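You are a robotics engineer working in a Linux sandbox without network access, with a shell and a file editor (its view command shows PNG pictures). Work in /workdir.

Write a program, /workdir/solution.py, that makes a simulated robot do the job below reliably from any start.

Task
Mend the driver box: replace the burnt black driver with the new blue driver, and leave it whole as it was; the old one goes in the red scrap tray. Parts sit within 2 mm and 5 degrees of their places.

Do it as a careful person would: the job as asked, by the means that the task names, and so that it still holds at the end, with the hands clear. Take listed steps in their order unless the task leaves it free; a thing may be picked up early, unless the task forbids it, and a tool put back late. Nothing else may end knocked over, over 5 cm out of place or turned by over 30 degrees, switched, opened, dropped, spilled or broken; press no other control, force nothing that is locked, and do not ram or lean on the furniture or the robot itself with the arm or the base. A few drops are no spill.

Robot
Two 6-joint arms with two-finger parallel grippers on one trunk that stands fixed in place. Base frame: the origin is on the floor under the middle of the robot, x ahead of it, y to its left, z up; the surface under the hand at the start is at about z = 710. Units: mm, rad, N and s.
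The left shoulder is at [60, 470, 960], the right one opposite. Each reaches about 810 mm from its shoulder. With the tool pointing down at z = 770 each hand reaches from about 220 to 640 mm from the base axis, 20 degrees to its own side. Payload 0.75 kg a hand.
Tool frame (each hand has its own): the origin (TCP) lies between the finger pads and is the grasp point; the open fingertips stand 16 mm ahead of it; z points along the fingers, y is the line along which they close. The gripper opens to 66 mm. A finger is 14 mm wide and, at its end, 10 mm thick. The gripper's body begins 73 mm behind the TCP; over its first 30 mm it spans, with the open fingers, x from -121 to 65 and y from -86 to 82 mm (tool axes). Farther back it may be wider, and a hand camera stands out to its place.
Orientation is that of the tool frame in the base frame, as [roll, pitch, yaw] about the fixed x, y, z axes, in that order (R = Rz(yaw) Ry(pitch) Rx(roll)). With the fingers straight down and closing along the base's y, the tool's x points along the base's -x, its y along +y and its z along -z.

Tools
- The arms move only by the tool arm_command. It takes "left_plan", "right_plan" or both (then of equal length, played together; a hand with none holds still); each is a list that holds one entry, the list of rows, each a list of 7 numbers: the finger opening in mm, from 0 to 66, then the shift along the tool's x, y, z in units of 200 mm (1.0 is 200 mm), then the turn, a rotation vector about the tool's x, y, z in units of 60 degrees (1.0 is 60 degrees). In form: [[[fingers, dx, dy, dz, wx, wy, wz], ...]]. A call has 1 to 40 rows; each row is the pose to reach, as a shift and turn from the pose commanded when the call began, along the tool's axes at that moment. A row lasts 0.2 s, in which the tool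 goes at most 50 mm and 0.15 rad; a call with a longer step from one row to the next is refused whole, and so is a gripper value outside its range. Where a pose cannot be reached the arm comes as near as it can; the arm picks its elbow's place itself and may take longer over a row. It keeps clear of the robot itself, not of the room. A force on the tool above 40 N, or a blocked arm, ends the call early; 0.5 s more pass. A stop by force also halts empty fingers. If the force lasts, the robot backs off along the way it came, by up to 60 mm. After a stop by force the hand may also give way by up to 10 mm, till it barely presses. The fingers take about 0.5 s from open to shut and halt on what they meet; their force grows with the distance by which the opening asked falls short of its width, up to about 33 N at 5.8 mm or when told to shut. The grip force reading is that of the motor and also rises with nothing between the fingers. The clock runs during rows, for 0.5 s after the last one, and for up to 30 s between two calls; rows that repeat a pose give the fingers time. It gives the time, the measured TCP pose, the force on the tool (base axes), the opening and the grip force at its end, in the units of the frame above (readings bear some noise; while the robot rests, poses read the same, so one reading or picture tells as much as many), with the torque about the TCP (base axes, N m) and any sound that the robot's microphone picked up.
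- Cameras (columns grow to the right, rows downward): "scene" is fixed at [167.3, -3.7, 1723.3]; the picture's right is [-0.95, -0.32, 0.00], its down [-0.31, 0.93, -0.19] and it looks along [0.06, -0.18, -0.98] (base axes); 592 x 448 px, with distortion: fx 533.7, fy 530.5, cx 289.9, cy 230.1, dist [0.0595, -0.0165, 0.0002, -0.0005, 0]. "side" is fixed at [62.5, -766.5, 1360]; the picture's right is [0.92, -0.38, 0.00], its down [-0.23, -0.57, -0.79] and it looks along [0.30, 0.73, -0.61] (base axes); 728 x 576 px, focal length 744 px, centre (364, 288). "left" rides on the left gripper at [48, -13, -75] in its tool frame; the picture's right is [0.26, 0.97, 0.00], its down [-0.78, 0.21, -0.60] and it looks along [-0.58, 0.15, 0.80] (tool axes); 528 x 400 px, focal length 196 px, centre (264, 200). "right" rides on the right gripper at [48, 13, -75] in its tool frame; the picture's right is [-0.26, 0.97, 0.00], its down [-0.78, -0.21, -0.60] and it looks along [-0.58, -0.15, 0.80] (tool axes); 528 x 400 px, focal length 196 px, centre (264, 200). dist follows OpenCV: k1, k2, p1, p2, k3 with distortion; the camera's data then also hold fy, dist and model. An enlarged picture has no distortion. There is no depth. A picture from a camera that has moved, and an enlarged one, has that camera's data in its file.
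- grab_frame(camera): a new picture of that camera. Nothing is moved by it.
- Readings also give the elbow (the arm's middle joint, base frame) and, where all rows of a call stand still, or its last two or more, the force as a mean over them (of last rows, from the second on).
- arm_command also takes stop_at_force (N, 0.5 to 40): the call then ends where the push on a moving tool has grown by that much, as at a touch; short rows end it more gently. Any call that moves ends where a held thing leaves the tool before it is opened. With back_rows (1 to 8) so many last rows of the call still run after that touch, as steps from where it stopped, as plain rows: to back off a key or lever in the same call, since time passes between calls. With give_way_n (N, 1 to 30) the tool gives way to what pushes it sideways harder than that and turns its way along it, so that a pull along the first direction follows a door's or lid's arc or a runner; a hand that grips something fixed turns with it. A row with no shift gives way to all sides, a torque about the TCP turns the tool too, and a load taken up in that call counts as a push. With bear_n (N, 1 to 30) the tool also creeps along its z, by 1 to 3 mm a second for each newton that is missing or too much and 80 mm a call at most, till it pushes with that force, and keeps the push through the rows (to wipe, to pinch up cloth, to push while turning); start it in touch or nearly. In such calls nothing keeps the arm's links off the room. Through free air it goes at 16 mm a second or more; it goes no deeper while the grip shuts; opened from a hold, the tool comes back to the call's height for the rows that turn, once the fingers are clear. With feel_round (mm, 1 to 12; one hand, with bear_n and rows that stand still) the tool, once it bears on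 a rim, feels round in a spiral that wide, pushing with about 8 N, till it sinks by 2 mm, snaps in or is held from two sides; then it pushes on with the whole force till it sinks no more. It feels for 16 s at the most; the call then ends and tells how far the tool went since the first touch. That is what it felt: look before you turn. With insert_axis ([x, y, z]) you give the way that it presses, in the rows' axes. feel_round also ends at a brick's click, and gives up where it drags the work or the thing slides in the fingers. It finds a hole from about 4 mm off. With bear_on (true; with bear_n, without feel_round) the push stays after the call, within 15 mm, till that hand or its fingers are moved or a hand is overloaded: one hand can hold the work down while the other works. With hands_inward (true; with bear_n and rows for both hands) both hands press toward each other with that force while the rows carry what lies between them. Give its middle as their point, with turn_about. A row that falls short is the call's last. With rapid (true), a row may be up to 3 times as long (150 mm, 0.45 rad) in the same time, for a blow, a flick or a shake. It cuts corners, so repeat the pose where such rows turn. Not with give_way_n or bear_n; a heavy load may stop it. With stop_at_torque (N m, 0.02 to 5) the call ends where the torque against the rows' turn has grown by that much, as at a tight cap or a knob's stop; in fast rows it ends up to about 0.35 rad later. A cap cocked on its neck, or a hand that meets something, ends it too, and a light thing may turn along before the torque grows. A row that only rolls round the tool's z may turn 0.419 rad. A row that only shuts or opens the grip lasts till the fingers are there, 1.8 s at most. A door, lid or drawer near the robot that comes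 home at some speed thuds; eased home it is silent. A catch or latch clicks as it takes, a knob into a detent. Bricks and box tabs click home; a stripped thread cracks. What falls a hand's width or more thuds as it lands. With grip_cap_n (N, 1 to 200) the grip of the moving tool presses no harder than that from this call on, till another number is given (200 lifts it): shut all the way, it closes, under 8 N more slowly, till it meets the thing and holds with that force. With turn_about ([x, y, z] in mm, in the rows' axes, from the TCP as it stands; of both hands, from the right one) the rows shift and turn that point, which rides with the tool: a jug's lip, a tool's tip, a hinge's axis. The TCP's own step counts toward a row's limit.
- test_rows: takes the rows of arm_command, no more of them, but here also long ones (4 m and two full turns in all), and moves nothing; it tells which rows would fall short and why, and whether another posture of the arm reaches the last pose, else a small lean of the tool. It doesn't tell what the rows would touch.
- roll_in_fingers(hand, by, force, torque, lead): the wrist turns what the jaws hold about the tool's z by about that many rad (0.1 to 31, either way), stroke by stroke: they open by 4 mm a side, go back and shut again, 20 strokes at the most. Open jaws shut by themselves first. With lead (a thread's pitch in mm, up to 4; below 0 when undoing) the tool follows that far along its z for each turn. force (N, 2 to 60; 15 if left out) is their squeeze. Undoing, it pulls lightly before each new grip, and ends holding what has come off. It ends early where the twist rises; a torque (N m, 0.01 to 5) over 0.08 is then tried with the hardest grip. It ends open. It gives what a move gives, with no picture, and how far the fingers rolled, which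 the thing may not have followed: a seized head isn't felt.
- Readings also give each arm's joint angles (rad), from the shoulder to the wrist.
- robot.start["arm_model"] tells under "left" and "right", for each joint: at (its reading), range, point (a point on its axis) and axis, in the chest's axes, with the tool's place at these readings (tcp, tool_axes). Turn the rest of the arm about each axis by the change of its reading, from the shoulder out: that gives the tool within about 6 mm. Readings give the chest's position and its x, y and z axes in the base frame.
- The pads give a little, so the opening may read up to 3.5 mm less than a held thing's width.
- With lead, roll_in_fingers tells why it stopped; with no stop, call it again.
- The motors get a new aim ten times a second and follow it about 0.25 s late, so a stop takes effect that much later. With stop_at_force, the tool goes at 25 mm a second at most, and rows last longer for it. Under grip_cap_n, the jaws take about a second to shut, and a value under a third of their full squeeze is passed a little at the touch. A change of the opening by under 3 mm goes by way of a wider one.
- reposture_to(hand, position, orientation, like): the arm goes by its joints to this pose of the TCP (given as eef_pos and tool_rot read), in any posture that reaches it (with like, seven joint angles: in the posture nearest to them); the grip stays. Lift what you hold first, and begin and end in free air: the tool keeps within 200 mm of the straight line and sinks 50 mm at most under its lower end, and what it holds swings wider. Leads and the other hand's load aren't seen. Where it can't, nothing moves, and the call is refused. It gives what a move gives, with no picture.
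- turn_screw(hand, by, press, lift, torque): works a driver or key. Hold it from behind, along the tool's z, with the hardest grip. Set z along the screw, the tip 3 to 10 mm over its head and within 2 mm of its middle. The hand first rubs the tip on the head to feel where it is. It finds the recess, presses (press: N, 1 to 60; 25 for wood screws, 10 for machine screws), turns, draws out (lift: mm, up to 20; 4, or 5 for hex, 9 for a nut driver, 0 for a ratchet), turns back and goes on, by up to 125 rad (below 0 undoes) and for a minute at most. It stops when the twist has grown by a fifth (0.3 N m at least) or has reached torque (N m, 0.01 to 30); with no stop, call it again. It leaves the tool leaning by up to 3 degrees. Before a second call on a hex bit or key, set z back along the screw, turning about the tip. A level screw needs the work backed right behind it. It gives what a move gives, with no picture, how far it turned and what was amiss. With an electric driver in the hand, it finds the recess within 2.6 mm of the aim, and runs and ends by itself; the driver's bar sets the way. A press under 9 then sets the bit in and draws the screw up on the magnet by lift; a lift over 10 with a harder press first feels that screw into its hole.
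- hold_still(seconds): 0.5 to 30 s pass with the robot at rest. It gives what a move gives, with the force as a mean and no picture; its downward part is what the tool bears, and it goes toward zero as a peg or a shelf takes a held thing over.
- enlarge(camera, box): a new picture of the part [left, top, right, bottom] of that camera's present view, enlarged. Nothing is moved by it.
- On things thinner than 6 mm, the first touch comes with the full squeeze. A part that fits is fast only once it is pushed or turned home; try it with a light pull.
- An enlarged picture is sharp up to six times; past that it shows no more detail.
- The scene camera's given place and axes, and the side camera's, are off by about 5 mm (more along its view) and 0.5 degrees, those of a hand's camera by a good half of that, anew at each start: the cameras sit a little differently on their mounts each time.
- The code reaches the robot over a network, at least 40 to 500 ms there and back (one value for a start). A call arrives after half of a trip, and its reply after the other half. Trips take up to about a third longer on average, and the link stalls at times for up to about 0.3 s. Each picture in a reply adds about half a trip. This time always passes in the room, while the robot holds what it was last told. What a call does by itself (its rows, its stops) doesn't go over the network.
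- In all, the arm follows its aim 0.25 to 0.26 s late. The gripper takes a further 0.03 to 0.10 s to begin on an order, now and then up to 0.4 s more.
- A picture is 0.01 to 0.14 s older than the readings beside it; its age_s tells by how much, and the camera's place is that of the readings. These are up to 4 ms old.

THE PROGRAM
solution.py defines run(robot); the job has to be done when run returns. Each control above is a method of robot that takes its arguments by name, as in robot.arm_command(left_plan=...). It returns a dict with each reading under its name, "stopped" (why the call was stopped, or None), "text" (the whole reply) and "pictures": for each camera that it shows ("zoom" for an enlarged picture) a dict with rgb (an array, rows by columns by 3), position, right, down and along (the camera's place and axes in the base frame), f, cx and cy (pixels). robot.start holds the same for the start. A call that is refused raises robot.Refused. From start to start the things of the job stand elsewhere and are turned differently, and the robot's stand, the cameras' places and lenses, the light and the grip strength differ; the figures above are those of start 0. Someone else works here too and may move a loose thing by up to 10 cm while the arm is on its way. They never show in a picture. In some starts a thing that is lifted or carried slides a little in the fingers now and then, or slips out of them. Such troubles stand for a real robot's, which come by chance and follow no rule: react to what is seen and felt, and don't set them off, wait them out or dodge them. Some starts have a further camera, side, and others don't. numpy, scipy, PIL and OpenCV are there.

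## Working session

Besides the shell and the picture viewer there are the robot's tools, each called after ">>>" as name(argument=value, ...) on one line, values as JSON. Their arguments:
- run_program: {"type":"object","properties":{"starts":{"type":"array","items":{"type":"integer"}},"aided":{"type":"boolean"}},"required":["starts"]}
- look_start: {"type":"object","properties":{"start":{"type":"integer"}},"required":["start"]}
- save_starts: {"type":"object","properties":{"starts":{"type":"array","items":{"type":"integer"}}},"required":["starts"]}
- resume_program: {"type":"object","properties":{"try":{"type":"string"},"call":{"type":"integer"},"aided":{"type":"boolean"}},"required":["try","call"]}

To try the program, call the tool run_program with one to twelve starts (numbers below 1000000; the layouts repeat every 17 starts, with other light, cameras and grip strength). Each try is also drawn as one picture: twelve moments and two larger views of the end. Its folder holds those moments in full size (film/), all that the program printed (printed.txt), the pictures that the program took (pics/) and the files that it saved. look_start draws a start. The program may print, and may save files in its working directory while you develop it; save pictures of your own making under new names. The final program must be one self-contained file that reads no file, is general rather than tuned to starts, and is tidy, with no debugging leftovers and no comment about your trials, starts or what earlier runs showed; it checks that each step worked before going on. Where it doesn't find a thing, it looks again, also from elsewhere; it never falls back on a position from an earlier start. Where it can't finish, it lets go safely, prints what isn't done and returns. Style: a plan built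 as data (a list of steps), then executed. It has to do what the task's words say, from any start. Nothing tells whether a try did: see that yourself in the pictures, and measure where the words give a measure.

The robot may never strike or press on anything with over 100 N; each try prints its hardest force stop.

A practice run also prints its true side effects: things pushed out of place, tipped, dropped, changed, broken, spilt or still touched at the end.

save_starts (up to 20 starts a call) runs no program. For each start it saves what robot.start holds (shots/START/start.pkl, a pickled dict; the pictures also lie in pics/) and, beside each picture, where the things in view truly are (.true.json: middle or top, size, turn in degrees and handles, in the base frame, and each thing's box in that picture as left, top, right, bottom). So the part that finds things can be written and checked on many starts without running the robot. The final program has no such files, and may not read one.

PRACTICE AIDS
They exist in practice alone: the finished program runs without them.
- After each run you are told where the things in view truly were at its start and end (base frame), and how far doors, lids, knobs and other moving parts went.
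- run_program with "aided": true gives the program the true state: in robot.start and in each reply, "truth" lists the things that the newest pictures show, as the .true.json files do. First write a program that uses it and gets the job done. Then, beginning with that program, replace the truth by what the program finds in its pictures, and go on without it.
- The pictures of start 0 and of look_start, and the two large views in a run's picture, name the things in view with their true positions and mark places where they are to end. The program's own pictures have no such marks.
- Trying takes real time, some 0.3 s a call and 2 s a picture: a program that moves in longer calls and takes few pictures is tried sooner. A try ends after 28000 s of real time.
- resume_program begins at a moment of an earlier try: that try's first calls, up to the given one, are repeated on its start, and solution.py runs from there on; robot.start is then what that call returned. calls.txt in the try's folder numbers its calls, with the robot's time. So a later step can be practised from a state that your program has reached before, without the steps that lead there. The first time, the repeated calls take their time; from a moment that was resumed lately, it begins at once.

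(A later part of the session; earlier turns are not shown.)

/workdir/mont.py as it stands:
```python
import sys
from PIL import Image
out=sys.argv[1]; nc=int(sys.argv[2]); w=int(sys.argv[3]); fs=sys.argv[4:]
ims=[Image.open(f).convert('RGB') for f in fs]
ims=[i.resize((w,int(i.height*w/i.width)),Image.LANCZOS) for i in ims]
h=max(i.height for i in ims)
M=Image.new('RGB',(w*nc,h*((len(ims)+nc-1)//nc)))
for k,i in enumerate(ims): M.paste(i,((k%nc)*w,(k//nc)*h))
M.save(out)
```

```bash
cd /workdir && cp /tmp/P.pkl /tmp/M.pkl /tmp/F.pkl exp/ 2>/dev/null; ls runs/006_start7 runs/006_start7/pics | head -80; cat runs/006_start7/printed.txt | head -60; python3 -c "
import pickle
o=pickle.load(open('shots/0/start.pkl','rb'))
for k,v in o.items():
    if k not in('pictures','text'): print(k,v)
print(pickle.load(open('/tmp/P.pkl','rb')))
"; cat shots/0/pics/000_scene.true.json
```

```text
runs/006_start7:
calls.txt
film
film.png
log.pkl
pics
printed.txt
solution.py

runs/006_start7/pics:
037_zoom.json
037_zoom.png
039_right.json
039_right.png
044_right.json
044_right.png
047_right.json
047_right.png
048_zoom.json
048_zoom.png
050_right.json
050_right.png
051_zoom.json
051_zoom.png
053_right.json
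053_right.png
054_zoom.json
054_zoom.png
057_right.json
057_right.png
058_zoom.json
058_zoom.png
060_right.json
060_right.png
061_zoom.json
061_zoom.png
064_right.json
064_right.png
065_zoom.json
065_zoom.png
067_right.json
067_right.png
068_zoom.json
068_zoom.png
073_right.json
073_right.png
074_zoom.json
074_zoom.png
076_right.json
076_right.png
077_zoom.json
077_zoom.png
079_right.json
079_right.png
080_zoom.json
080_zoom.png
095_right.json
095_right.png
096_zoom.json
096_zoom.png
097_side.json
097_side.png
098_zoom.json
098_zoom.png
set t 37.7 p [ 459.7 -386.9  739. ] p-pc [-0.3  3.1 19. ] dR [ 0.52  0.09 -0.07] F [-0.1  0.   1.3] w 47.5 gf 32.7 stopped in row 8 (right hand): the force on the tool changed by as much as was asked; the commanded pose now lies on the row's line, as far along as the tool got 
time_s: 37.7
left_eef_pos: [330.0, 330.3, 997.3]
left_tool_rot: [3.136, -0.016, 3.14]
left_ft_force: [1.0, 1.0, -0.8]
left_wrist_torque: [-0.03, 0.04, 0.01]
left_grip_width: 66.1
left_grip_force: 0.1
left_joint angles: [0.475, -0.147, 0.0, 1.948, 0.003, 1.356, 0.473]
left_elbow: [72.0, 465.5, 1262.7
open t 38.6 p [ 459.4 -386.9  739.1] p-pc [-0.6  3.1 19.1] dR [ 0.52  0.21 -0.07] F [ 2.3 -0.2 -0.4] w 66.0 gf 0.1  
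up t 40.0 p [ 456.  -389.5  850.1] p-pc [-3.4 -2.6 -9. ] dR [ 0.29  1.58 -0.07] F [-0.2 -0.1 -2.7] w 66.0 gf 0.1  
view t 43.5 p [402.3 -86.7 892.9] p-pc [ 0.3 -4.7  4.9] dR [-0.03 -0.29  0.49] F [-4.6 -4.9 -0.5] w 66.0 gf 0.0  
view t 45.0 p [403.7 -83.7 847.6] p-pc [ 1.7 -1.7  9.6] dR [ 0.21 -0.4   0.03] F [1.1 0.9 1.8] w 66.0 gf 0.0  
view t 46.7 p [374.2 -38.9 826.8] p-pc [  2.2  -6.9 -11.2] dR [-1.39  1.09 -0.17] F [ 3.7  5.6 -1.8] w 66.0 gf 0.0  
view t 49.2 p [ 400.3 -103.8  838.1] p-pc [-1.7 -1.8  0.1] dR [-0.43 -0.02 -0.22] F [-3.4 -3.4 -0.9] w 66.0 gf 0.0  
view t 51.7 p [402.9 -86.7 842.4] p-pc [ 0.9 -4.7  4.4] dR [-0.   -0.32 -0.58] F [-5.1 -6.3  0. ] w 66.0 gf 0.1  
view t 56.7 p [402.2 -85.8 842.4] p-pc [ 0.2 -3.8  4.4] dR [ 0.04 -0.09  0.31] F [-4.1 -5.3 -0.5] w 66.0 gf 0.0  
view t 59.2 p [402.6 -84.5 820.1] p-pc [ 0.6 -2.5  7.1] dR [-0.21 -0.29 -0.09] F [-2.3 -2.1  2. ] w 30.1 gf 0.1  
pre t 62.3 p [401.6 -81.9 802.3] p-pc [ 3.2 -2.6  7.8] dR [ 0.09 -0.4  -0.02] F [0.8 0.6 0.6] w 30.1 gf 0.1  
down t 65.1 p [401.  -81.6 779.8] p-pc [ 2.6 -2.3 13.3] dR [-0.09 -0.34 -0.21] F [0.2 0.1 3.5] w 29.9 gf 0.1 stopped in row 6 (right hand): the force on the tool changed by as much as was asked; the commanded pose now lies on the row's line, as far along as the tool got 
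grip t 66.7 p [399.5 -77.3 781.5] p-pc [ 1.1  2.  15. ] dR [ 0.44 -0.4   0.09] F [4.7 8.3 1. ] w 11.8 gf 32.8  
pull t 68.0 p [399.5 -77.4 781.6] p-pc [ 1.1  1.9 11.1] dR [ 0.44 -0.4   0.09] F [ 7.2 10.9 -1. ] w 11.8 gf 32.8  
[('burnt', [403.0, -82.0, 767.0], 2), ('stepp', [403.0, -63.0, 736.0], 0)]
pull t 68.9 p [399.4 -77.5 781.7] p-pc [1.  1.8 7.2] dR [ 0.44 -0.4   0.09] F [ 8.2 11.3 -5.3] w 11.8 gf 33.2  
[('burnt', [403.0, -82.0, 767.0], 1), ('stepp', [403.0, -63.0, 736.0], 0)]
pull t 69.9 p [398.8 -78.1 782.3] p-pc [0.4 1.2 3.8] dR [ 0.21 -0.23  0.21] F [ 9.3 12.8 -7.3] w 11.8 gf 32.8  
[('burnt', [402.0, -83.0, 768.0], 1), ('stepp', [402.0, -64.0, 736.0], 0)]
pull t 70.8 p [397.7 -79.5 783.2] p-pc [-0.7 -0.2  0.7] dR [-0.09  0.11  0.21] F [ 8.9 10.6 -8. ] w 11.8 gf 33.0  
[('burnt', [401.0, -84.0, 768.0], 2), ('stepp', [401.0, -65.0, 736.0], 0)]
pull t 71.6 p [396.8 -80.9 783.6] p-pc [-1.6 -1.6 -2.9] dR [-0.49  0.4   0.21] F [ 8.6 10.  -8.6] w 11.8 gf 32.8  
[('burnt', [400.0, -85.0, 769.0], 2), ('stepp', [400.0, -67.0, 736.0], 0)]
pull t 72.5 p [396.  -81.7 787.1] p-pc [-2.4 -2.4 -3.4] dR [-0.72  0.57  0.21] F [ 2.5  7.  -4.5] w 11.8 gf 32.8  
[('burnt', [399.0, -86.0, 773.0], 2), ('stepp', [400.0, -68.0, 736.0], 0)]
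pull t 73.3 p [395.9 -84.  794.6] p-pc [-2.5 -4.7  0.1] dR [-1.01  0.69  0.1 ] F [ 4.2  5.2 -2.6] w 11.8 gf 32.6  ['heard: pop']
[('burnt', [399.0, -89.0, 780.0], 3), ('stepp', [400.0, -68.0, 736.0], 0)]
pull t 74.2 p [394.5 -85.5 796.1] p-pc [-3.9 -6.2 -2.4] dR [-1.52  1.09  0.11] F [ 0.8  1.  -3.3] w 11.8 gf 33.2  
[('burnt', [397.0, -91.0, 782.0], 3), ('stepp', [400.0, -68.0, 736.0], 0)]
pull t 75.1 p [394.  -86.6 799.6] p-pc [-4.4 -7.3 -2.9] dR [-1.7   1.32  0.11] F [-0.3  0.2 -2.8] w 11.8 gf 33.2  
[('burnt', [397.0, -92.0, 785.0], 4), ('stepp', [400.0, -68.0, 736.0], 0)]
pull t 76.0 p [394.1 -86.9 803.3] p-pc [-4.3 -7.6 -3.2] dR [-1.7   1.32  0.11] F [ 0.2  1.1 -3.1] w 11.8 gf 33.4  
[('burnt', [397.0, -92.0, 789.0], 4), ('stepp', [400.0, -68.0, 736.0], 0)]
pull t 76.8 p [394. -87. 807.] p-pc [-4.4 -7.7 -3.5] dR [-1.7   1.32  0.11] F [ 0.3  1.3 -2.3] w 11.8 gf 33.2  
[('burnt', [397.0, -92.0, 793.0], 4), ('stepp', [400.0, -68.0, 736.0], 0)]
pull t 77.7 p [394.2 -86.7 810.6] p-pc [-4.2 -7.4 -3.9] dR [-1.7   1.32  0.11] F [-0.1  0.3 -3.1] w 11.8 gf 33.2  
[('burnt', [397.0, -92.0, 796.0], 4), ('stepp', [400.0, -68.0, 736.0], 0)]
stopped None
time_s 0.0
left_eef_pos [348.9, 58.5, 975.6]
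left_tool_rot [3.129, -0.007, 3.141]
left_ft_force [-0.1, 0.0, 0.3]
left_wrist_torque [0.0, 0.01, -0.01]
left_grip_width 65.9
left_grip_force 0.1
left_joint angles [0.96, 0.541, 0.0, 1.066, -0.002, 1.548, 0.958]
left_elbow [178.5, 303.6, 1184.7]
right_eef_pos [357.4, -217.3, 962.4]
right_tool_rot [-3.135, -0.005, -3.14]
right_ft_force [-0.3, -0.6, 0.5]
right_wrist_torque [-0.03, -0.02, 0.0]
right_grip_width 66.1
right_grip_force 0.1
right_joint angles [0.705, 0.152, 0.0, 1.707, 0.0, 1.292, 0.702]
right_elbow [138.9, -399.9, 1249.4]
chest position [0.1, 0.0, 959.9]
chest axes [[1.0, -0.0002, 0.0], [0.0002, 1.0, 0.0], [0.0, 0.0, 1.0]]
arm_model {'left': {'at': [0.95923, 0.5414, 0.0, 1.06657, -0.0014, 1.54828, 0.95871], 'range': [[-3.05433, 3.05433], [-1.81514, 1.22173], [0.0, 0.0], [0.03491, 3.10669], [-3.05433, 3.05433], [-1.8326, 2.19911], [-3.05433, 3.05433]], 'point': [[60.0, 470.0, -48.1], [60.0, 470.0, 0.0], [60.0, 470.0, 0.0], [178.1, 301.6, 226.4], [292.8, 138.0, 219.0], [350.2, 56.2, 215.2], [349.4, 57.5, 110.5]], 'axis': [[0.0, 0.0, -1.0], [0.8188, 0.5741, 0.0], [0.0, 0.0, 0.0], [0.8188, 0.5741, 0.0], [-0.5737, 0.8182, 0.0372], [0.8188, 0.574, 0.0014], [0.0073, -0.0128, 0.9999]], 'slides': [False, False, False, False, False, False, False], 'tcp': [348.8, 58.7, 15.5], 'tool_axes': [[-1.0, -0.0001, 0.0065], [-0.0001, 0.9999, 0.0128], [-0.0065, 0.0128, -0.9999]]}, 'right': {'at': [0.70476, 0.15202, 0.0, 1.70711, -0.0007, 1.29207, 0.7018], 'range': [[-3.05433, 3.05433], [-1.81514, 1.22173], [0.0, 0.0], [0.03491, 3.10669], [-3.05433, 3.05433], [-1.8326, 2.19911], [-3.05433, 3.05433]], 'point': [[60.0, -470.0, -48.0], [60.0, -470.0, 0.0], [60.0, -470.0, 0.0], [139.4, -402.4, 287.5], [285.5, -278.2, 230.7], [358.5, -216.1, 202.2], [357.8, -216.8, 97.5]], 'axis': [[0.0,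 0.0, 1.0], [-0.6478, 0.7618, 0.0], [0.0, 0.0, 0.0], [-0.6478, 0.7618, 0.0], [0.7303, 0.6211, -0.2844], [-0.648, 0.7617, -0.0007], [-0.0068, -0.0067, -1.0]], 'slides': [False, False, False, False, False, False, False], 'tcp': [357.3, -217.5, 2.5], 'tool_axes': [[-1.0, -0.0023, 0.006], [-0.0024, 1.0, -0.0067], [-0.006, -0.0067, -1.0]]}}
{'pz0': np.float64(8.399141760853711), 'pz1': np.float64(9.909162263358924), 'yx': np.float64(-6.8364353040623005), 'sx0': np.float64(-5.850948138282178), 'sx1': np.float64(7.955260800569909), 'sy': np.float64(6.462019063885523), 'sb': np.float64(13.38177072695637), 'ft': np.float64(1.3538664960268638), 'top': np.float64(24.754122384090945), 'hx': 10.2, 'hw': 1.27, 'hz': 5.9, 'py': 6.35, 'pw': 0.35, 'pcx': np.float64(11.94802629709892), 'pcy': np.float64(9.013034768206213), 'pp': 2.54, 'seat': 3.0, 'kx': np.float64(11.489981452217991), 'kw': np.float64(2.30999099206941), 'kz': np.float64(8.527384238023728), 'mx0': np.float64(-18.11752507272811), 'mx1': np.float64(-12.938802647048764), 'my': np.float64(9.598441864455467), 'cx0': np.float64(33.15652464272586), 'cx1': np.float64(43.03903115802464), 'cy0': np.float64(-13.00199536238371), 'cy1': np.float64(3.8938913125056294), 'cz': np.float64(8.7525453242022), 'lx': np.float64(20.31298059655696), 'ly0': np.float64(76.49266254241827), 'ly1': np.float64(80.7135191572586), 'lz': np.float64(8.20970080362005), 'bx': np.float64(49.74494497758531), 'by': np.float64(94.53930467024318), 'bt': 1.6, 'slx': 10.2, 'slw': 0.8, 'hsx': 15.0, 'hsw': 2.0, 'hox': 24.0, 'hoy': 85.0, 'hoz': 35.0}
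{"time_s": 0.0, "things": [{"name": "blue driver", "centre": [305.0, -3.0, 768.0], "size": [18.0, 24.0, 25.0], "yaw": -90.0, "tilt": 0, "foot_top_z": [755.0, 780.0], "box": [205, 308, 221, 320]}, {"name": "blue driver", "centre": [305.0, -41.0, 768.0], "size": [18.0, 24.0, 25.0], "yaw": -90.0, "tilt": 0, "foot_top_z": [755.0, 780.0], "box": [212, 287, 228, 301]}, {"name": "blue driver", "centre": [299.0, 138.0, 726.0], "size": [18.0, 24.0, 25.0], "yaw": -18.0, "tilt": 0, "foot_top_z": [714.0, 739.0], "box": [183, 385, 200, 402]}, {"name": "blue driver", "centre": [305.0, -117.0, 768.0], "size": [18.0, 24.0, 25.0], "yaw": -90.0, "tilt": 0, "foot_top_z": [755.0, 780.0], "box": [227, 249, 241, 260]}, {"name": "white slotted hood", "centre": [305.0, -60.0, 770.0], "size": [170.0, 48.0, 35.0], "yaw": -90.0, "tilt": 0, "foot_top_z": [752.0, 787.0], "box": [192, 234, 252, 334]}, {"name": "burnt black driver", "centre": [305.0, -79.0, 768.0], "size": [18.0, 24.0, 25.0], "yaw": -90.0, "tilt": 0, "foot_top_z": [755.0, 780.0], "box": [219, 270, 234, 281]}, {"name": "red scrap tray", "top": [255.0, -260.0, 714.0], "size": [100.0, 90.0], "yaw": -90.0}, {"name": "red scrap tray", "centre": [255.0, -260.0, 722.0], "size": [110.0, 100.0, 25.0], "yaw": -90.0, "tilt": 0, "foot_top_z": [710.0, 735.0], "box": [253, 163, 318, 230]}, {"name": "stepper driver box", "centre": [305.0, -60.0, 736.0], "size": [200.0, 110.0, 53.0], "yaw": -90.0, "tilt": 0, "foot_top_z": [710.0, 763.0], "box": [177, 226, 271, 348]}, {"name": "green spares tray", "centre": [267.0, 122.0, 714.0], "size": [90.0, 80.0, 9.0], "yaw": -114.0, "tilt": 0, "foot_top_z": [710.0, 719.0], "box": [181, 358, 243, 422]}, {"name": "leaflet", "centre": [590.0, -185.0, 843.0], "size": [420.0, 193.0, 265.0], "yaw": -75.0, "tilt": 0, "foot_top_z":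 [710.0, 975.0], "box": [-14, -3, 165, 292]}]}
```

View /workdir/start0/pics/000_side.png

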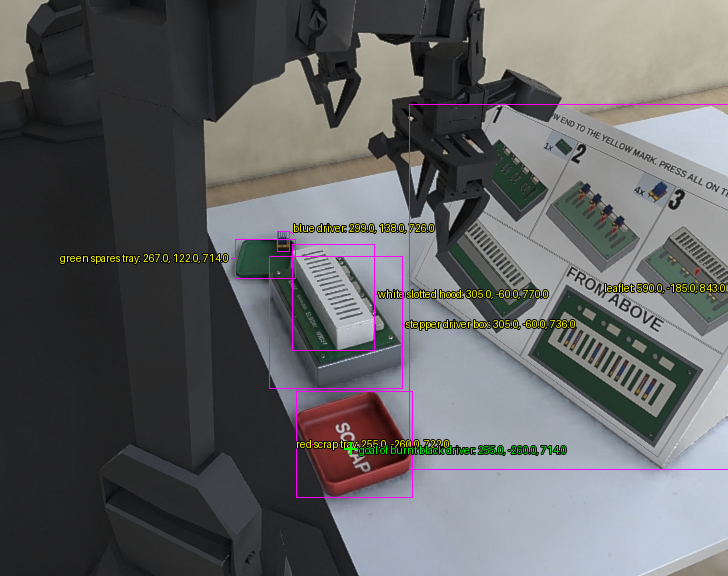

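```bash
cd /workdir && python3 mont.py /tmp/m.png 3 528 runs/006_start7/pics/{050_right,051_zoom,057_right,067_right,068_zoom,073_right,076_right,079_right,080_zoom,095_right,096_zoom,098_zoom}.png
```

```text
(no output)
```

View /tmp/m.png

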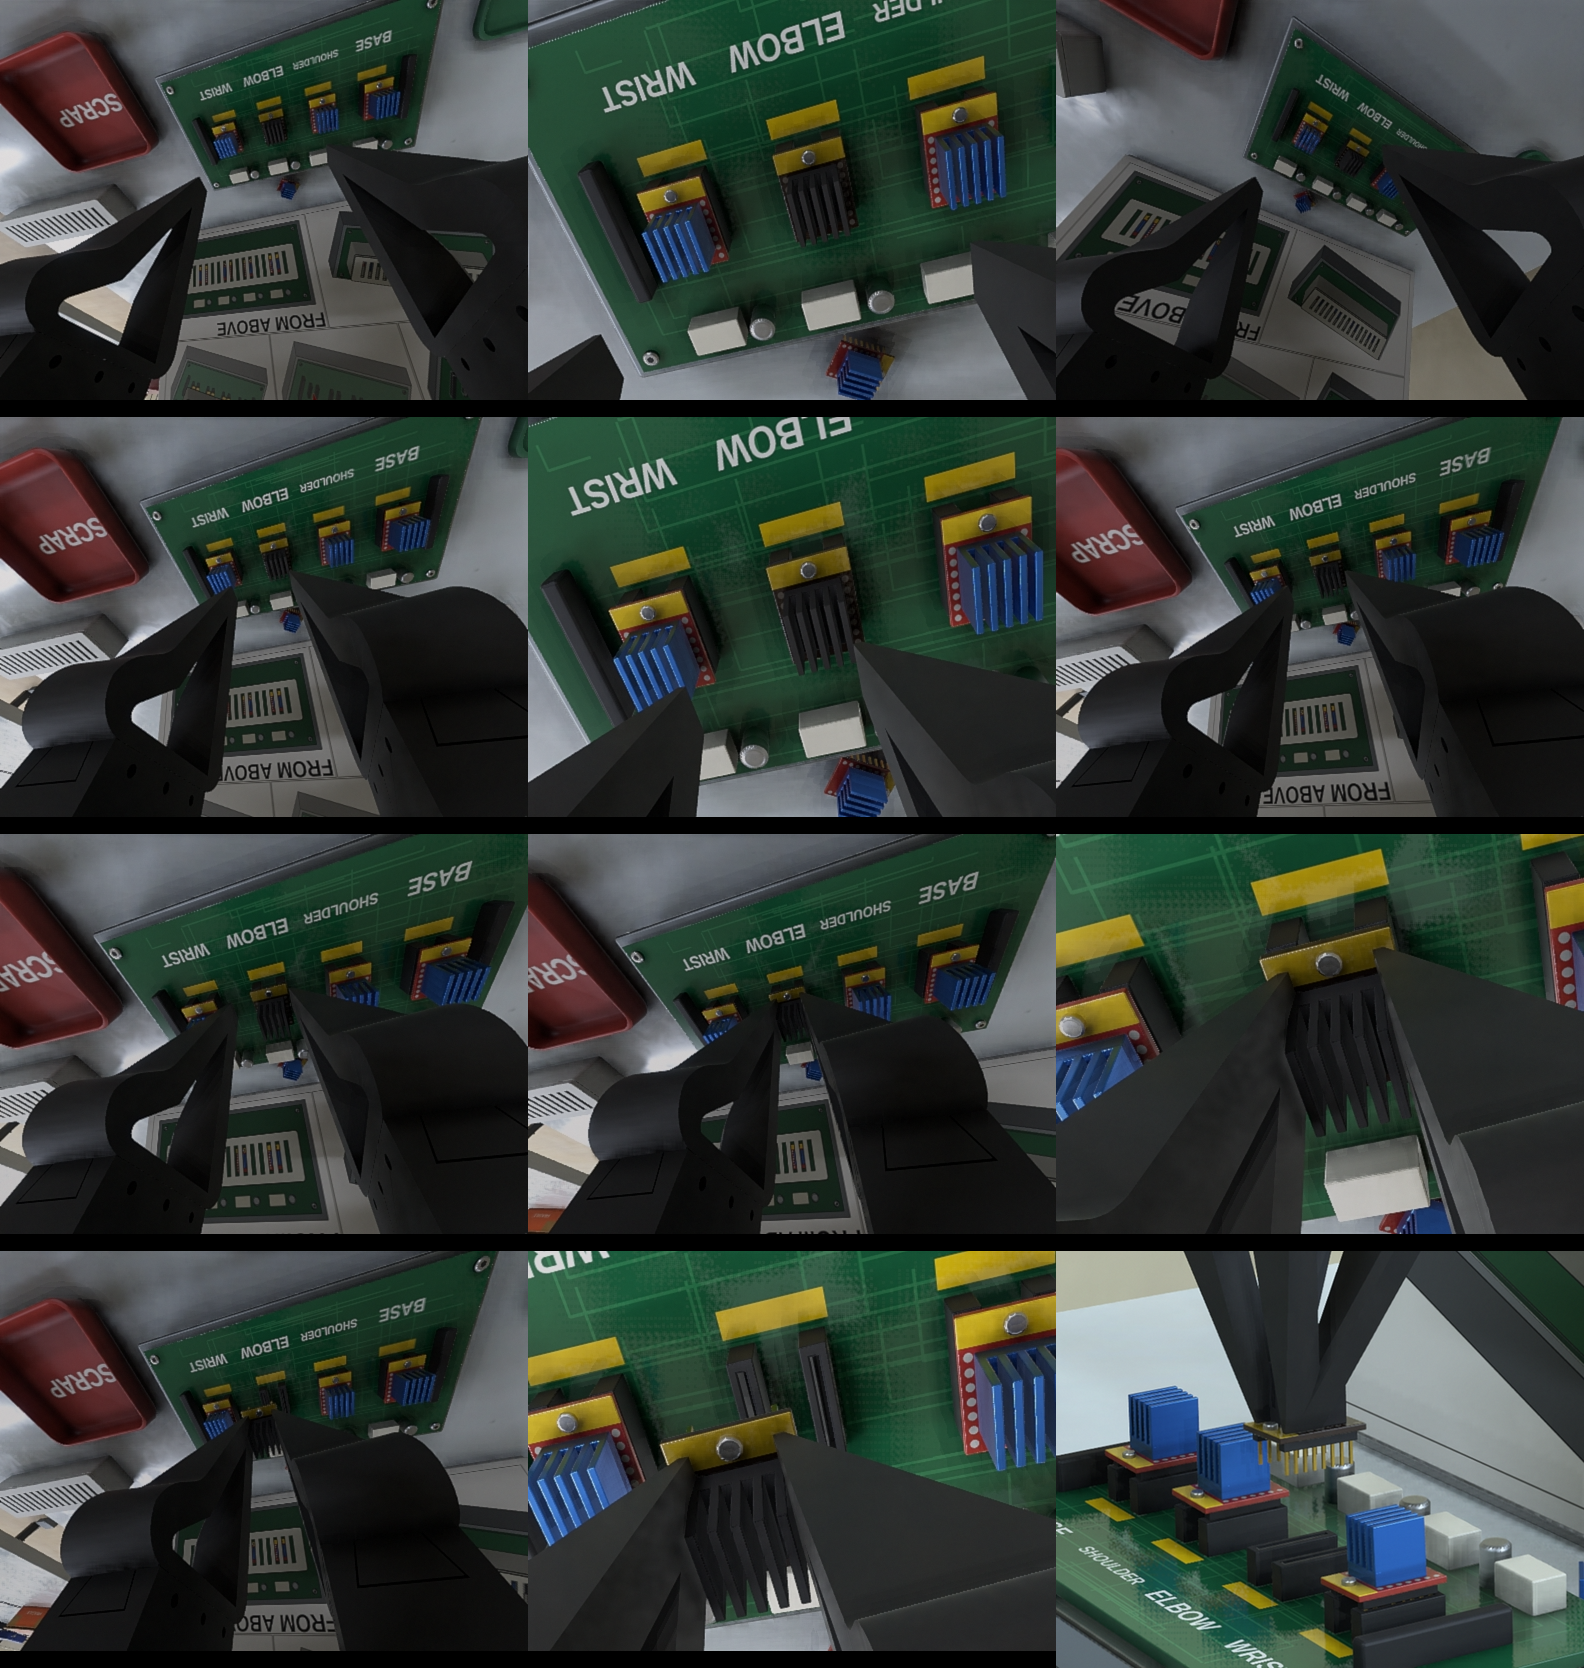

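```bash
cd /workdir && cat exp/t3.py && python3 exp/t3.py 2>&1 | head -170; cat exp/t5.py
```

```text
import pickle,time
for f in ('src/a_geometry.py','src/b_vision.py','src/d_kinematics.py','exp/pm.py','exp/ba.py'): exec(open(f).read())
np.set_printoptions(precision=1,suppress=True,linewidth=200)
L=pickle.load(open('runs/007_start14/log.pkl','rb'))
save([(255*(list(l['o']['pictures'].values())[0]['rgb']/255)**.6).astype(np.uint8) for l in L if l['tag'] in ('finger','finger_z','hand_side','hand_scene')][:11]+[(255*(l['o']['pictures']['zoom']['rgb']/255)**.6).astype(np.uint8) for l in L if l['tag']=='hand_side'][1:],3,w=600,path='/tmp/m2.png')
P=pickle.load(open('/tmp/P.pkl','rb'))
box=Shape(box_blocks(P,(None,)*4)+hood_blocks(P))
C=Chain(L[0]['o'],'right'); Tb=flat_pose(405,-60,752); T=Tb; rows=[]
for i,l in enumerate(L):
    if l['tag'][0]=='j' or l['tag']=='wait':
        o=l['o']; q=np.array(o['right_joint angles'])[C.used]; Tr=pose(o['right_eef_pos'],Rotation.from_euler('xyz',o['right_tool_rot']).as_matrix())
        qm,_=C.solve(Tr,q); qc,_=C.solve(pose(l['pc'],l['Rc']),q)
        if l['tag']!='wait':
            v=View(L[i+1]['o']['pictures']['right'])
            f=fit_shape(box,T,[v],(14,10,6,4,2,1) if not rows else (3,2,1,.7),[10]*3+[.1]*3); T=f.pose
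            if not rows: save([draw(v,[(box,T)],scale=3)],1)
        Tt=Tb@inverse(T)@Tr; qt,_=C.solve(Tt,q)
        rows.append((l['tag'],qc,qm,qt,f.share,o['right_ft_force'],twist_between(Tr,Tt)))
pickle.dump(rows,open('/tmp/rows.pkl','wb'))
q0=rows[0][1]; e0=rows[0][3]-rows[0][2]; print(e0*1e3, rows[0][6][:3],np.degrees(rows[0][6][3:]))
for k,r in enumerate(rows):
    if k%2 or r[0] in('j1','wait'):
        j=int(r[0][1]) if r[0]!='wait' else 1
        print(r[0],'cmd %.0f'%((r[1]-q0)[j]*1e3),'read',(r[2]-rows[0][2])*1e3,'true-read',(r[3]-r[2]-e0)*1e3,'lag %.1f'%((r[2]-r[1])[j]*1e3))
[  5.3 -30.1  60.7 -22.7 -64.3 -47.3] [-0.5 -2.7 -1.2] [ 0.6 -2.2  3.5]
j0 cmd 2 read [ 1.6 -0.4  0.5 -1.6 -1.4  1. ] true-read [-0.2  0.2  0.3  0.4 -1.6 -1.1] lag -3.7
j0 cmd 6 read [ 6.1 -0.4  1.1 -1.6 -2.   1.5] true-read [-0.2  0.6 -0.5  0.3 -0.8 -0.8] lag -3.2
j0 cmd 10 read [ 9.6  1.7 -2.4 -0.   0.7  1.4] true-read [ 0.5  0.7 -1.2 -0.9  0.   1. ] lag -3.7
j0 cmd 6 read [ 9.7  2.6 -3.7 -3.   1.3  0.6] true-read [ 0.1  0.6 -0.8 -0.5 -0.1 -0.1] lag 0.4
j0 cmd 2 read [ 8.9  2.4 -2.2 -3.7  0.8  0. ] true-read [-0.2  1.2 -2.4  0.2  1.7 -0.3] lag 3.6
j0 cmd -2 read [ 3.   3.2 -4.5 -1.4  2.8  0.3] true-read [-0.6  1.8 -3.6  1.3  3.4 -0.2] lag 1.7
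j0 cmd -6 read [-0.2  3.3 -3.3 -1.4  1.5 -0.7] true-read [-0.6  0.9 -1.5 -0.   0.4 -0.4] lag 2.5
j0 cmd -10 read [-2.5  3.6 -3.1 -5.1  2.   1.3] true-read [ 0.4 -0.5  1.4 -0.8 -1.3  1.4] lag 4.2
j0 cmd -14 read [-6.4  5.5 -6.  -5.8  3.6  0.7] true-read [-0.2 -1.9  3.5 -0.8 -3.3 -0.3] lag 4.3
j0 cmd -10 read [-7.5  5.7 -7.  -3.5  5.   0.7] true-read [-0.1 -1.7  3.1 -0.8 -3.  -0.6] lag -0.8
j0 cmd -6 read [-3.3  5.2 -7.9 -4.9  8.   7.4] true-read [ 0.  -0.8  1.8 -0.6 -1.7 -0.1] lag -0.6
j0 cmd -2 read [-2.9  6.6 -8.7 -1.4  3.6 -0.4] true-read [-0.2 -1.1  1.9 -1.2 -1.8  0.5] lag -4.2
j1 cmd 7 read [-2.   6.6 -6.3 -1.8  6.1  0.6] true-read [-0.1  0.3 -0.4 -0.6  0.1 -0.1] lag -2.5
j1 cmd 14 read [-2.5  8.9 -7.7 -1.2  3.1 -0.1] true-read [ 0.5  0.1  0.6 -1.3 -1.5  0.7] lag -7.2
j1 cmd 21 read [-2.1 19.9 -7.5 -0.3  6.  -0. ] true-read [-0.1 -1.2  3.  -1.1 -3.6 -0.6] lag -3.2
j1 cmd 28 read [-1.7 21.2 -7.3 -0.3  4.6  0.4] true-read [ 0.2 -0.5  2.5 -0.9 -4.2 -0.1] lag -9.0
j1 cmd 35 read [-1.4 34.2 -7.1 -0.1  4.8  0.5] true-read [ 0.  -1.3  4.8 -0.6 -6.4 -0.3] lag -3.0
j1 cmd 42 read [-1.1 39.4 -9.7 -0.6  5.8  1. ] true-read [-0.  -0.   2.5 -0.1 -3.2  0.5] lag -4.8
j1 cmd 35 read [-0.6 42.3 -9.4 -3.2  6.9  4.3] true-read [-0.1 -0.4  3.  -1.3 -4.5  0.5] lag 5.2
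j1 cmd 28 read [-0.8 41.7 -8.5 -3.9  7.4  4.3] true-read [-0.3  0.   1.9 -0.9 -3.1  0.7] lag 11.5
j1 cmd 21 read [ -0.2  42.5 -10.   -5.4   9.6   3.5] true-read [-0.6  0.4  1.2 -0.5 -2.4  0.3] lag 19.3
j1 cmd 14 read [-0.1 40.8 -7.3 -4.8  6.4  3.4] true-read [-0.3  0.4  0.8 -0.8 -2.   0.8] lag 24.7
j1 cmd 7 read [ 1.1 40.3 -7.3 -5.   4.2  2.8] true-read [-0.5  0.4  1.  -0.6 -1.5  0.2] lag 31.1
j1 cmd -0 read [ 0.7 41.  -9.8 -5.   6.   2.3] true-read [-0.3 -1.4  4.9 -1.2 -6.1 -1.1] lag 38.9
j1 cmd -7 read [ 1.2 32.3 -9.7 -3.2  6.7  4.2] true-read [ 0.4 -0.7  2.2 -1.2 -2.6  0.9] lag 37.1
j1 cmd -14 read [  1.6  28.3 -10.5  -3.2  11.5   4.6] true-read [-0.3 -0.3  2.  -0.5 -2.7  0.1] lag 40.2
j1 cmd -21 read [ 1.3 19.8 -7.9 -1.6  8.1  3.8] true-read [ 0.2 -1.3  2.6 -1.  -2.5  0.6] lag 38.6
j1 cmd -28 read [  1.4  10.5 -12.4  -5.3  12.1   5.1] true-read [ 0.2  0.6 -1.6 -0.7  1.2  0.6] lag 36.3
j1 cmd -35 read [  1.9   2.2 -10.5  -4.4  10.    5.4] true-read [ 1.1 -0.8  0.9 -1.7 -0.7  1.3] lag 35.0
j1 cmd -42 read [ 1.  -1.9 -8.9 -2.4  8.8  3.8] true-read [ 0.5  0.1 -0.7 -0.9  0.2  0.5] lag 37.9
j1 cmd -35 read [  1.1  -1.3 -11.9  -2.4  11.1   3.8] true-read [ 0.6 -0.1 -0.3 -1.1 -0.   0.6] lag 31.6
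j1 cmd -28 read [ 1.  -3.3 -5.6 -2.6  2.6  3.9] true-read [ 0.3 -0.4  0.5 -1.1 -1.6  0.7] lag 22.6
j1 cmd -21 read [ 1.3 -3.9 -4.9 -2.6  2.4  4.1] true-read [ 0.3 -0.2  0.4 -0.8 -1.2  0.6] lag 15.0
j1 cmd -14 read [ 1.2 -3.5 -5.5 -4.2  2.9  4.6] true-read [ 0.8  2.1 -4.1 -1.8  3.2  1.6] lag 8.3
j1 cmd -7 read [ 1.6 -3.7 -5.1 -3.2  6.3  6.7] true-read [ 0.5 -0.  -0.1 -2.  -0.5  1.6] lag 1.1
j1 cmd -0 read [ 1.9 -2.8 -7.2 -3.3  6.   6.9] true-read [-0.1  0.8 -1.7  0.   0.9 -0. ] lag -5.0
j2 cmd 12 read [ 1.6 -2.9  3.3 -2.6  5.4 -0.7] true-read [-0.1  0.4  0.5  0.2 -1.9  0. ] lag -7.5
j2 cmd 24 read [ 1.5 -1.9 16.2 -1.9  2.9 -1.1] true-read [-0.   0.3 -0.1 -0.1 -1.2  0. ] lag -6.6
j2 cmd 36 read [ 1.3 -1.6 23.  -1.1  8.5 -1.7] true-read [ 0.6 -0.3  0.9 -1.2 -2.4  1.1] lag -11.8
j2 cmd 24 read [ 1.7 -0.9 22.7 -2.4 10.9 -0.8] true-read [ 0.7 -1.2  4.3 -1.3 -6.5  0.6] lag -0.0
j2 cmd 12 read [ 1.3  0.4  6.1 -4.  12.8 -2.5] true-read [ 0.4  0.4 -0.  -0.8 -0.6  0.5] lag -4.7
j2 cmd -0 read [ 1.7  2.1 -6.3 -2.3 14.2 -2.8] true-read [-0.1 -0.6  1.1 -0.4 -1.2 -0. ] lag -5.1
j2 cmd -12 read [  1.4   2.7 -19.5  -2.5  10.4  -3. ] true-read [ 0.8  0.4 -0.6 -2.  -0.1  1.7] lag -6.3
j2 cmd -24 read [  2.    3.1 -28.6  -5.2  11.5  -1.6] true-read [ 0.7 -1.7  2.9 -1.5 -2.7  1.1] lag -3.4
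j2 cmd -36 read [  1.6   4.  -38.1  -1.6   7.2  -1.4] true-read [-0.6 -0.5  1.1  0.7 -0.9 -1.8] lag -0.9
j2 cmd -24 read [  2.3   4.8 -38.3  -2.2   8.7  -0.5] true-read [ 0.4  0.1 -0.9 -1.4  1.4  1.3] lag -13.1
j2 cmd -12 read [  2.1   6.5 -24.8  -1.2   9.   -0.7] true-read [ 0.9  0.5 -1.  -1.9  0.3  1.4] lag -11.6
j2 cmd -0 read [  1.6   4.9 -12.2  -1.6   6.   -3.1] true-read [-0.2 -0.7  1.7 -0.1 -2.2 -0.5] lag -11.0
j4 cmd 10 read [  1.3   5.2 -10.3  -4.7  14.6  -4.3] true-read [-0.4  0.4  0.4  0.4 -0.9 -0.6] lag 3.4
j4 cmd 20 read [  1.3   5.3 -10.4  -3.2  23.7   0.1] true-read [-0.9 -1.6  3.4  0.6 -3.6 -2.1] lag 2.6
j4 cmd 30 read [  2.1   5.7 -10.3  -4.1  31.8   2.3] true-read [ 0.7 -0.1  1.1 -1.2 -2.   1. ] lag 0.7
j4 cmd 20 read [  1.7   6.4 -11.6   0.6  36.3  -0.8] true-read [-0.1 -0.2  0.5  0.2 -0.3 -0.4] lag 15.2
j4 cmd 10 read [  0.9   6.9 -12.4  -1.2  20.4  -1. ] true-read [ 0.2  1.2 -1.4 -0.1  1.3  0.8] lag 9.3
j4 cmd 0 read [  1.5   6.6 -12.1  -4.4  17.9  -0.2] true-read [ 0.5  0.2  0.4 -0.8 -0.7  1.1] lag 16.7
j4 cmd -10 read [  2.1   6.8 -12.2  -4.6   4.3   0.5] true-read [ 0.5 -0.7  1.3 -0.5 -1.1  0.5] lag 13.1
j4 cmd -20 read [  2.    6.8 -13.3  -3.   -7.   -2.2] true-read [ 0.6 -0.   0.8 -1.9 -1.8  1. ] lag 11.9
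j4 cmd -30 read [  1.7   9.2 -16.7  -3.8  -6.7  -2.3] true-read [-0.3  0.2 -0.5 -0.2  0.3 -0.3] lag 22.2
j4 cmd -20 read [  1.    8.1  -6.4  -3.1 -16.6  -3.1] true-read [ 0.1 -0.2  0.8 -1.6 -1.5  0.2] lag 2.3
j4 cmd -10 read [  1.3   8.4  -6.3  -1.9 -10.6  -1.2] true-read [ 0.1 -0.6  1.3 -0.2 -1.8 -0.7] lag -1.8
j4 cmd 0 read [ 1.9  8.1 -5.5 -7.   6.2 -0.9] true-read [ 0.1  0.2  0.9 -0.  -1.2  0.1] lag 5.1
j3 cmd 6 read [ 1.5  8.9 -6.9  2.1  6.4 -0.3] true-read [ 0.3 -0.4  1.2 -0.9 -1.3  0.7] lag -9.0
j3 cmd 12 read [ 1.3  8.8 -8.9  7.4  8.8 -1.3] true-read [ 0.4 -0.4  0.9 -0.8 -1.6  0.5] lag -9.7
j3 cmd 18 read [ 1.8  8.4 -7.7 12.6  5.5 -0.6] true-read [ 0.   0.1  1.   0.6 -1.8 -0.9] lag -10.5
j3 cmd 12 read [  1.7   9.7 -10.3  11.1   8.3  -0.2] true-read [ 0.2  0.1  0.7  0.4 -1.4 -0.1] lag -6.0
j3 cmd 6 read [ 1.4  9.3 -9.1 11.1  7.6 -0.4] true-read [ 0.1 -0.9  2.8  0.3 -3.8 -1.2] lag -0.0
j3 cmd -0 read [ 0.8  8.5 -6.2  0.5  4.8  0.6] true-read [ 0.3 -0.1  0.2 -0.4 -0.3  0.3] lag -4.6
j3 cmd -6 read [ 0.8  8.4 -5.   0.5  3.6  0.6] true-read [ 0.2  0.3 -0.4 -0.4  0.2  0.3] lag 1.4
j3 cmd -12 read [  1.    9.3  -6.9 -13.1   5.4   0.4] true-read [ 0.1  0.5  0.  -0.8 -0.6  1.1] lag -6.2
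j3 cmd -18 read [  1.5   9.1  -6.5 -13.9   4.5  -0.8] true-read [-0.1  0.8 -1.1 -0.7 -0.2  1. ] lag -1.0
j3 cmd -12 read [  1.2   9.4  -7.5 -13.9   5.2  -1.1] true-read [ 0.3  0.8 -1.  -1.5 -0.4  1.5] lag -7.0
j3 cmd -6 read [  0.9   7.3  -5.  -10.3   2.5  -2.6] true-read [ 0.6  0.2 -0.  -1.7 -0.1  1.8] lag -9.4
j3 cmd -0 read [  1.7   9.9 -10.2  -6.3   7.1   3.8] true-read [ 0.7  0.   0.5 -2.  -1.3  2.4] lag -11.4
j5 cmd 6 read [ 2.1  8.7 -6.5 -4.1  3.8  3.6] true-read [ 0.2 -0.1  1.  -0.8 -2.   0.4] lag -0.3
j5 cmd 12 read [ 1.4  9.  -6.8  0.5  4.8  7.3] true-read [ 0.3 -0.4  1.3 -0.2 -1.9  0. ] lag -2.7
j5 cmd 18 read [ 1.4  9.2 -6.8 -1.6  5.5 16. ] true-read [ 0.   0.3  0.1  0.2 -1.2 -0.2] lag 0.1
j5 cmd 12 read [ 1.4  9.7 -7.7 -1.6  6.  17.9] true-read [ 0.5  0.1  0.4 -0.6 -1.7  0.4] lag 8.0
j5 cmd 6 read [ 1.9  8.6 -5.3 -3.3  3.4 15. ] true-read [ 0.   0.4  0.  -1.1 -0.5  0.5] lag 11.1
j5 cmd 0 read [ 2.4  9.7 -7.2 -0.2  5.4  6.4] true-read [-0.3 -0.8  1.9 -0.5 -1.8 -0.4] lag 8.5
j5 cmd -6 read [ 1.9  8.  -4.3 -1.1  2.   0.1] true-read [ 0.2 -2.5  5.2 -0.9 -6.4 -1.4] lag 8.2
j5 cmd -12 read [ 2.   9.2 -6.7 -3.4  4.1 -4. ] true-read [ 0.4  0.9 -1.5 -0.9  1.   1.2] lag 10.1
j5 cmd -18 read [  2.2   9.3  -5.9   0.4   3.6 -13.2] true-read [-0.7  0.2  0.4  1.3 -0.9 -1.3] lag 6.9
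j5 cmd -12 read [  1.5   9.1  -5.2   0.4   3.1 -13.8] true-read [-0.6  0.1  0.4  0.8 -0.8 -0.7] lag 0.3
j5 cmd -6 read [ 1.3  7.7 -2.2 -1.2  0.2 -7.5] true-read [-0.5  0.5 -0.7  0.8  0.1 -1. ] lag 0.6
j5 cmd -0 read [ 1.2  8.1 -3.3 -1.2  0.9 -7.5] true-read [ 0.  -0.   0.1 -0.5 -0.2  0.2] lag -5.4
wait cmd -0 read [ 1.5  8.7 -5.5 -1.2  2.5 -7.3] true-read [ 0.1 -0.2  0.3 -0.5 -0.3  0.2] lag 6.6
wait cmd 0 read [ 1.5  9.1 -6.6 -1.2  3.2 -7.3] true-read [ 0.1 -0.2  0.4 -0.5 -0.3  0.2] lag 6.9
wait cmd 0 read [ 2.3  8.9 -7.  -2.7  2.4 -6. ] true-read [ 0.1 -0.3  0.6 -0.5 -0.5  0.3] lag 6.7
wait cmd 0 read [ 2.3  8.6 -5.9 -2.7  1.7 -5.9] true-read [ 0.1 -0.3  0.5 -0.5 -0.5  0.3] lag 6.4
import pickle,time
for f in ('src/a_geometry.py','src/d_kinematics.py'): exec(open(f).read())
np.set_printoptions(precision=2,suppress=True,linewidth=200)
for run,s in (('005',7),('007',14)):
  C=Chain(pickle.load(open(f'shots/{s}/start.pkl','rb')),'right')
  L=pickle.load(open(f'runs/{run}_start{s}/log.pkl','rb')); X=[];Y=[]
  for l in L:
    o=l['o']
    if l['tag'] not in ('pull','down','grip','fix') and l['tag'][0]!='j': continue
    q=np.array(o['right_joint angles'])[C.used]; T=pose(o['right_eef_pos'],Rotation.from_euler('xyz',o['right_tool_rot']).as_matrix())
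    qm,_=C.solve(T,q); qc,_=C.solve(pose(l['pc'],l['Rc']),q); J=C.forward(qm)[1]
    X.append(qm-qc); Y.append(J.T@np.r_[np.array(o['right_ft_force'])/1000,o['right_wrist_torque']])
  X=np.array(X);Y=np.array(Y)
  for j in range(6):
    k,b=np.polyfit(X[:,j],Y[:,j],1); print(run,j,'K %.1f'%k,'tau0 %.2f'%b,'lag at zero torque %.1f'%(-b/k*1e3),'res %.3f'%np.std(Y[:,j]-k*X[:,j]-b),'range',Y[:,j].min().round(2),Y[:,j].max().round(2))
```

```bash
cd /workdir && cat runs/006_start7/calls.txt | sed -n 25,100p | cut -c1-110; cat exp/e2.py exp/ba.py; python3 -c "
import pickle
o=pickle.load(open('shots/0/start.pkl','rb'))
for k,v in o['pictures']['right'].items():
    if k!='rgb': print(k,v)
"; cat runs/006_start7/pics/096_zoom.json
```

```text
25 27.2 s arm_command
26 28.3 s arm_command
27 31.1 s arm_command
28 31.2 s enlarge
29 31.4 s enlarge
30 31.7 s enlarge
31 31.9 s enlarge
32 33.9 s arm_command
33 34.0 s grab_frame
34 37.7 s arm_command
35 38.6 s arm_command
36 40.0 s arm_command
37 40.2 s grab_frame
38 43.5 s arm_command
39 43.7 s grab_frame
40 43.9 s enlarge
41 45.0 s arm_command
42 45.2 s grab_frame
43 45.4 s enlarge
44 46.7 s arm_command
45 46.9 s grab_frame
46 47.1 s enlarge
47 49.2 s arm_command
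48 49.3 s grab_frame
49 49.6 s enlarge
50 51.7 s arm_command
51 51.9 s grab_frame
52 52.1 s enlarge
53 56.7 s arm_command
54 56.9 s grab_frame
55 57.1 s enlarge
56 59.2 s arm_command
57 59.3 s grab_frame
58 59.6 s enlarge
59 60.5 s arm_command
60 61.4 s arm_command
61 62.3 s arm_command
62 62.4 s grab_frame
63 62.9 s enlarge
64 65.1 s arm_command
65 65.3 s grab_frame
66 65.5 s enlarge
67 66.7 s arm_command
68 66.8 s grab_frame
69 67.0 s enlarge
70 68.0 s arm_command
71 68.9 s arm_command
72 69.9 s arm_command
73 70.8 s arm_command
74 71.6 s arm_command
75 72.5 s arm_command
76 73.3 s arm_command
77 74.2 s arm_command
78 75.1 s arm_command
79 76.0 s arm_command
80 76.8 s arm_command
81 77.7 s arm_command
82 78.0 s grab_frame
83 78.2 s enlarge
84 78.4 s grab_frame
85 78.6 s enlarge
def run(robot):
    A=Arm(robot,'right'); A.pc=np.array([330.,-380,900]); A.Rc=down(90); A.g=0
    A.go([460,-390,800]); shoot(robot,A,'held')
    A.go([460,-390,720],step=10,stop_at_force=6); A.show('set'); print(A.o['text'][:300])
    A.rel([0,0,0],g=66); A.show('open'); A.pc=A.p.copy()
    A.rel([0,0,120]); A.show('up'); shoot(robot,A,'hood')
    b=np.array([402.,-82,768])
    for i,(d,yaw,tilt) in enumerate([((0,0,120),0,0),((0,0,70),0,0),((-30,50,70),0,20),((0,-20,70),45,0),((0,0,70),90,0),((0,0,70),-50,10),((0,0,45),0,0)]):
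        A.go(b+d,down(yaw,tilt),g=66 if i<6 else 30); A.show('view')
        shoot(robot,A,'view%d'%i,[b],90)
    settle(A,b+[0,0,35]); A.show('pre'); shoot(robot,A,'pre',[b],70)
    A.rel([0,0,-28],step=5,stop_at_force=8); A.show('down'); shoot(robot,A,'down',[b],70)
    A.rel([0,0,0],g=0); A.show('grip'); shoot(robot,A,'grip',[b],70)
    for i in range(12):
        o=A.rel([0,0,4]); A.show('pull')
        print([ (t['name'][:5],t['centre'],t['tilt']) for t in o['truth'] if t['name'][:5] in('burnt','stepp')])
    shoot(robot,A,'out',[b],70)
    keep('side',zoom(robot,'side',robot.grab_frame(camera='side')['pictures']['side'],b+[0,0,10],60))
    dump()
def bundle(build,P,keys,obs,reaches=(1.,.8,.6,.5),sig=.5,verbose=True):
    """obs: list of dict(views,T,arg,others)"""
    P=dict(P); Pi=dict(P)
    for reach in reaches:
        nk=len(keys); n=nk+6*len(obs); H=np.zeros((n,n)); g=np.zeros(n)
        for j,o in enumerate(obs):
            sh=build(P,o.get('arg')); T=o['T']
            dP=[]
            for k in keys:
                s2=build({**P,k:P[k]+1e-3},o.get('arg')); l=s2.lines
                dP.append((l[sh.line_of,0]+sh.share[:,None]*(l[sh.line_of,1]-l[sh.line_of,0])-sh.points)/1e-3)
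            about=apply(T,sh.middle); probe=np.array([.05]*3+[5e-4]*3)
            idx=np.r_[np.arange(nk),nk+6*j+np.arange(6)]
            for v in o['views']:
                e=visible_edges(sh,T,v,o.get('others',()),o.get('creases',True))
                if not len(e.index): continue
                m=match_edges(sh,T,e,reach); X=sh.points[m.index]
                err,dep=edge_errors(apply(T,X),m)
                J=[(edge_errors(apply(T,X+.02*d[m.index]),m)[0]-err)/.02 for d in dP]
                J+=[(edge_errors(apply(nudged(T,t,about),X),m)[0]-err)/p for t,p in zip(np.diag(probe),probe)]
                J=np.stack(J,1); pm=v.focal[0]/dep
                w=m.weights/(1+(err/np.maximum(.7,.5*reach*pm))**2)**2/(1+(.15*pm)**2)
                H[np.ix_(idx,idx)]+=J.T@(J*w[:,None]); g[idx]-=J.T@(w*err)
            H[idx[nk:],idx[nk:]]+=np.array([.01]*3+[100]*3)
        H[np.arange(nk),np.arange(nk)]+=1/sig**2; g[:nk]+=np.array([Pi[k]-P[k] for k in keys])/sig**2
        d=np.linalg.solve(H,g); sd=np.sqrt(np.diag(np.linalg.inv(H)))
        for j,o in enumerate(obs): o['T']=nudged(o['T'],d[nk+6*j:nk+6*j+6],apply(o['T'],build(P,o.get('arg')).middle))
        for k,x in zip(keys,d): P[k]+=x
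    if verbose: print('  '.join(f'{k}={P[k]:.2f}({s:.2f})' for k,s in zip(keys,sd)))
    return P
position [ 309.6 -204.8 1036.6]
right [ 0.2538  0.9672 -0.0086]
down [ 0.78   -0.1994  0.5931]
along [ 0.5719 -0.1572 -0.8051]
f 195.6
cx 264.0
cy 200.0
age_s 0.03
{"position": [347.8, -72.1, 885.7], "right": [0.2533, 0.9668, -0.0334], "down": [0.7898, -0.1868, 0.5843], "along": [0.5586, -0.1744, -0.8109], "f": 737.8, "cx": 218.7, "cy": 339.5, "age_s": 0.079}
```

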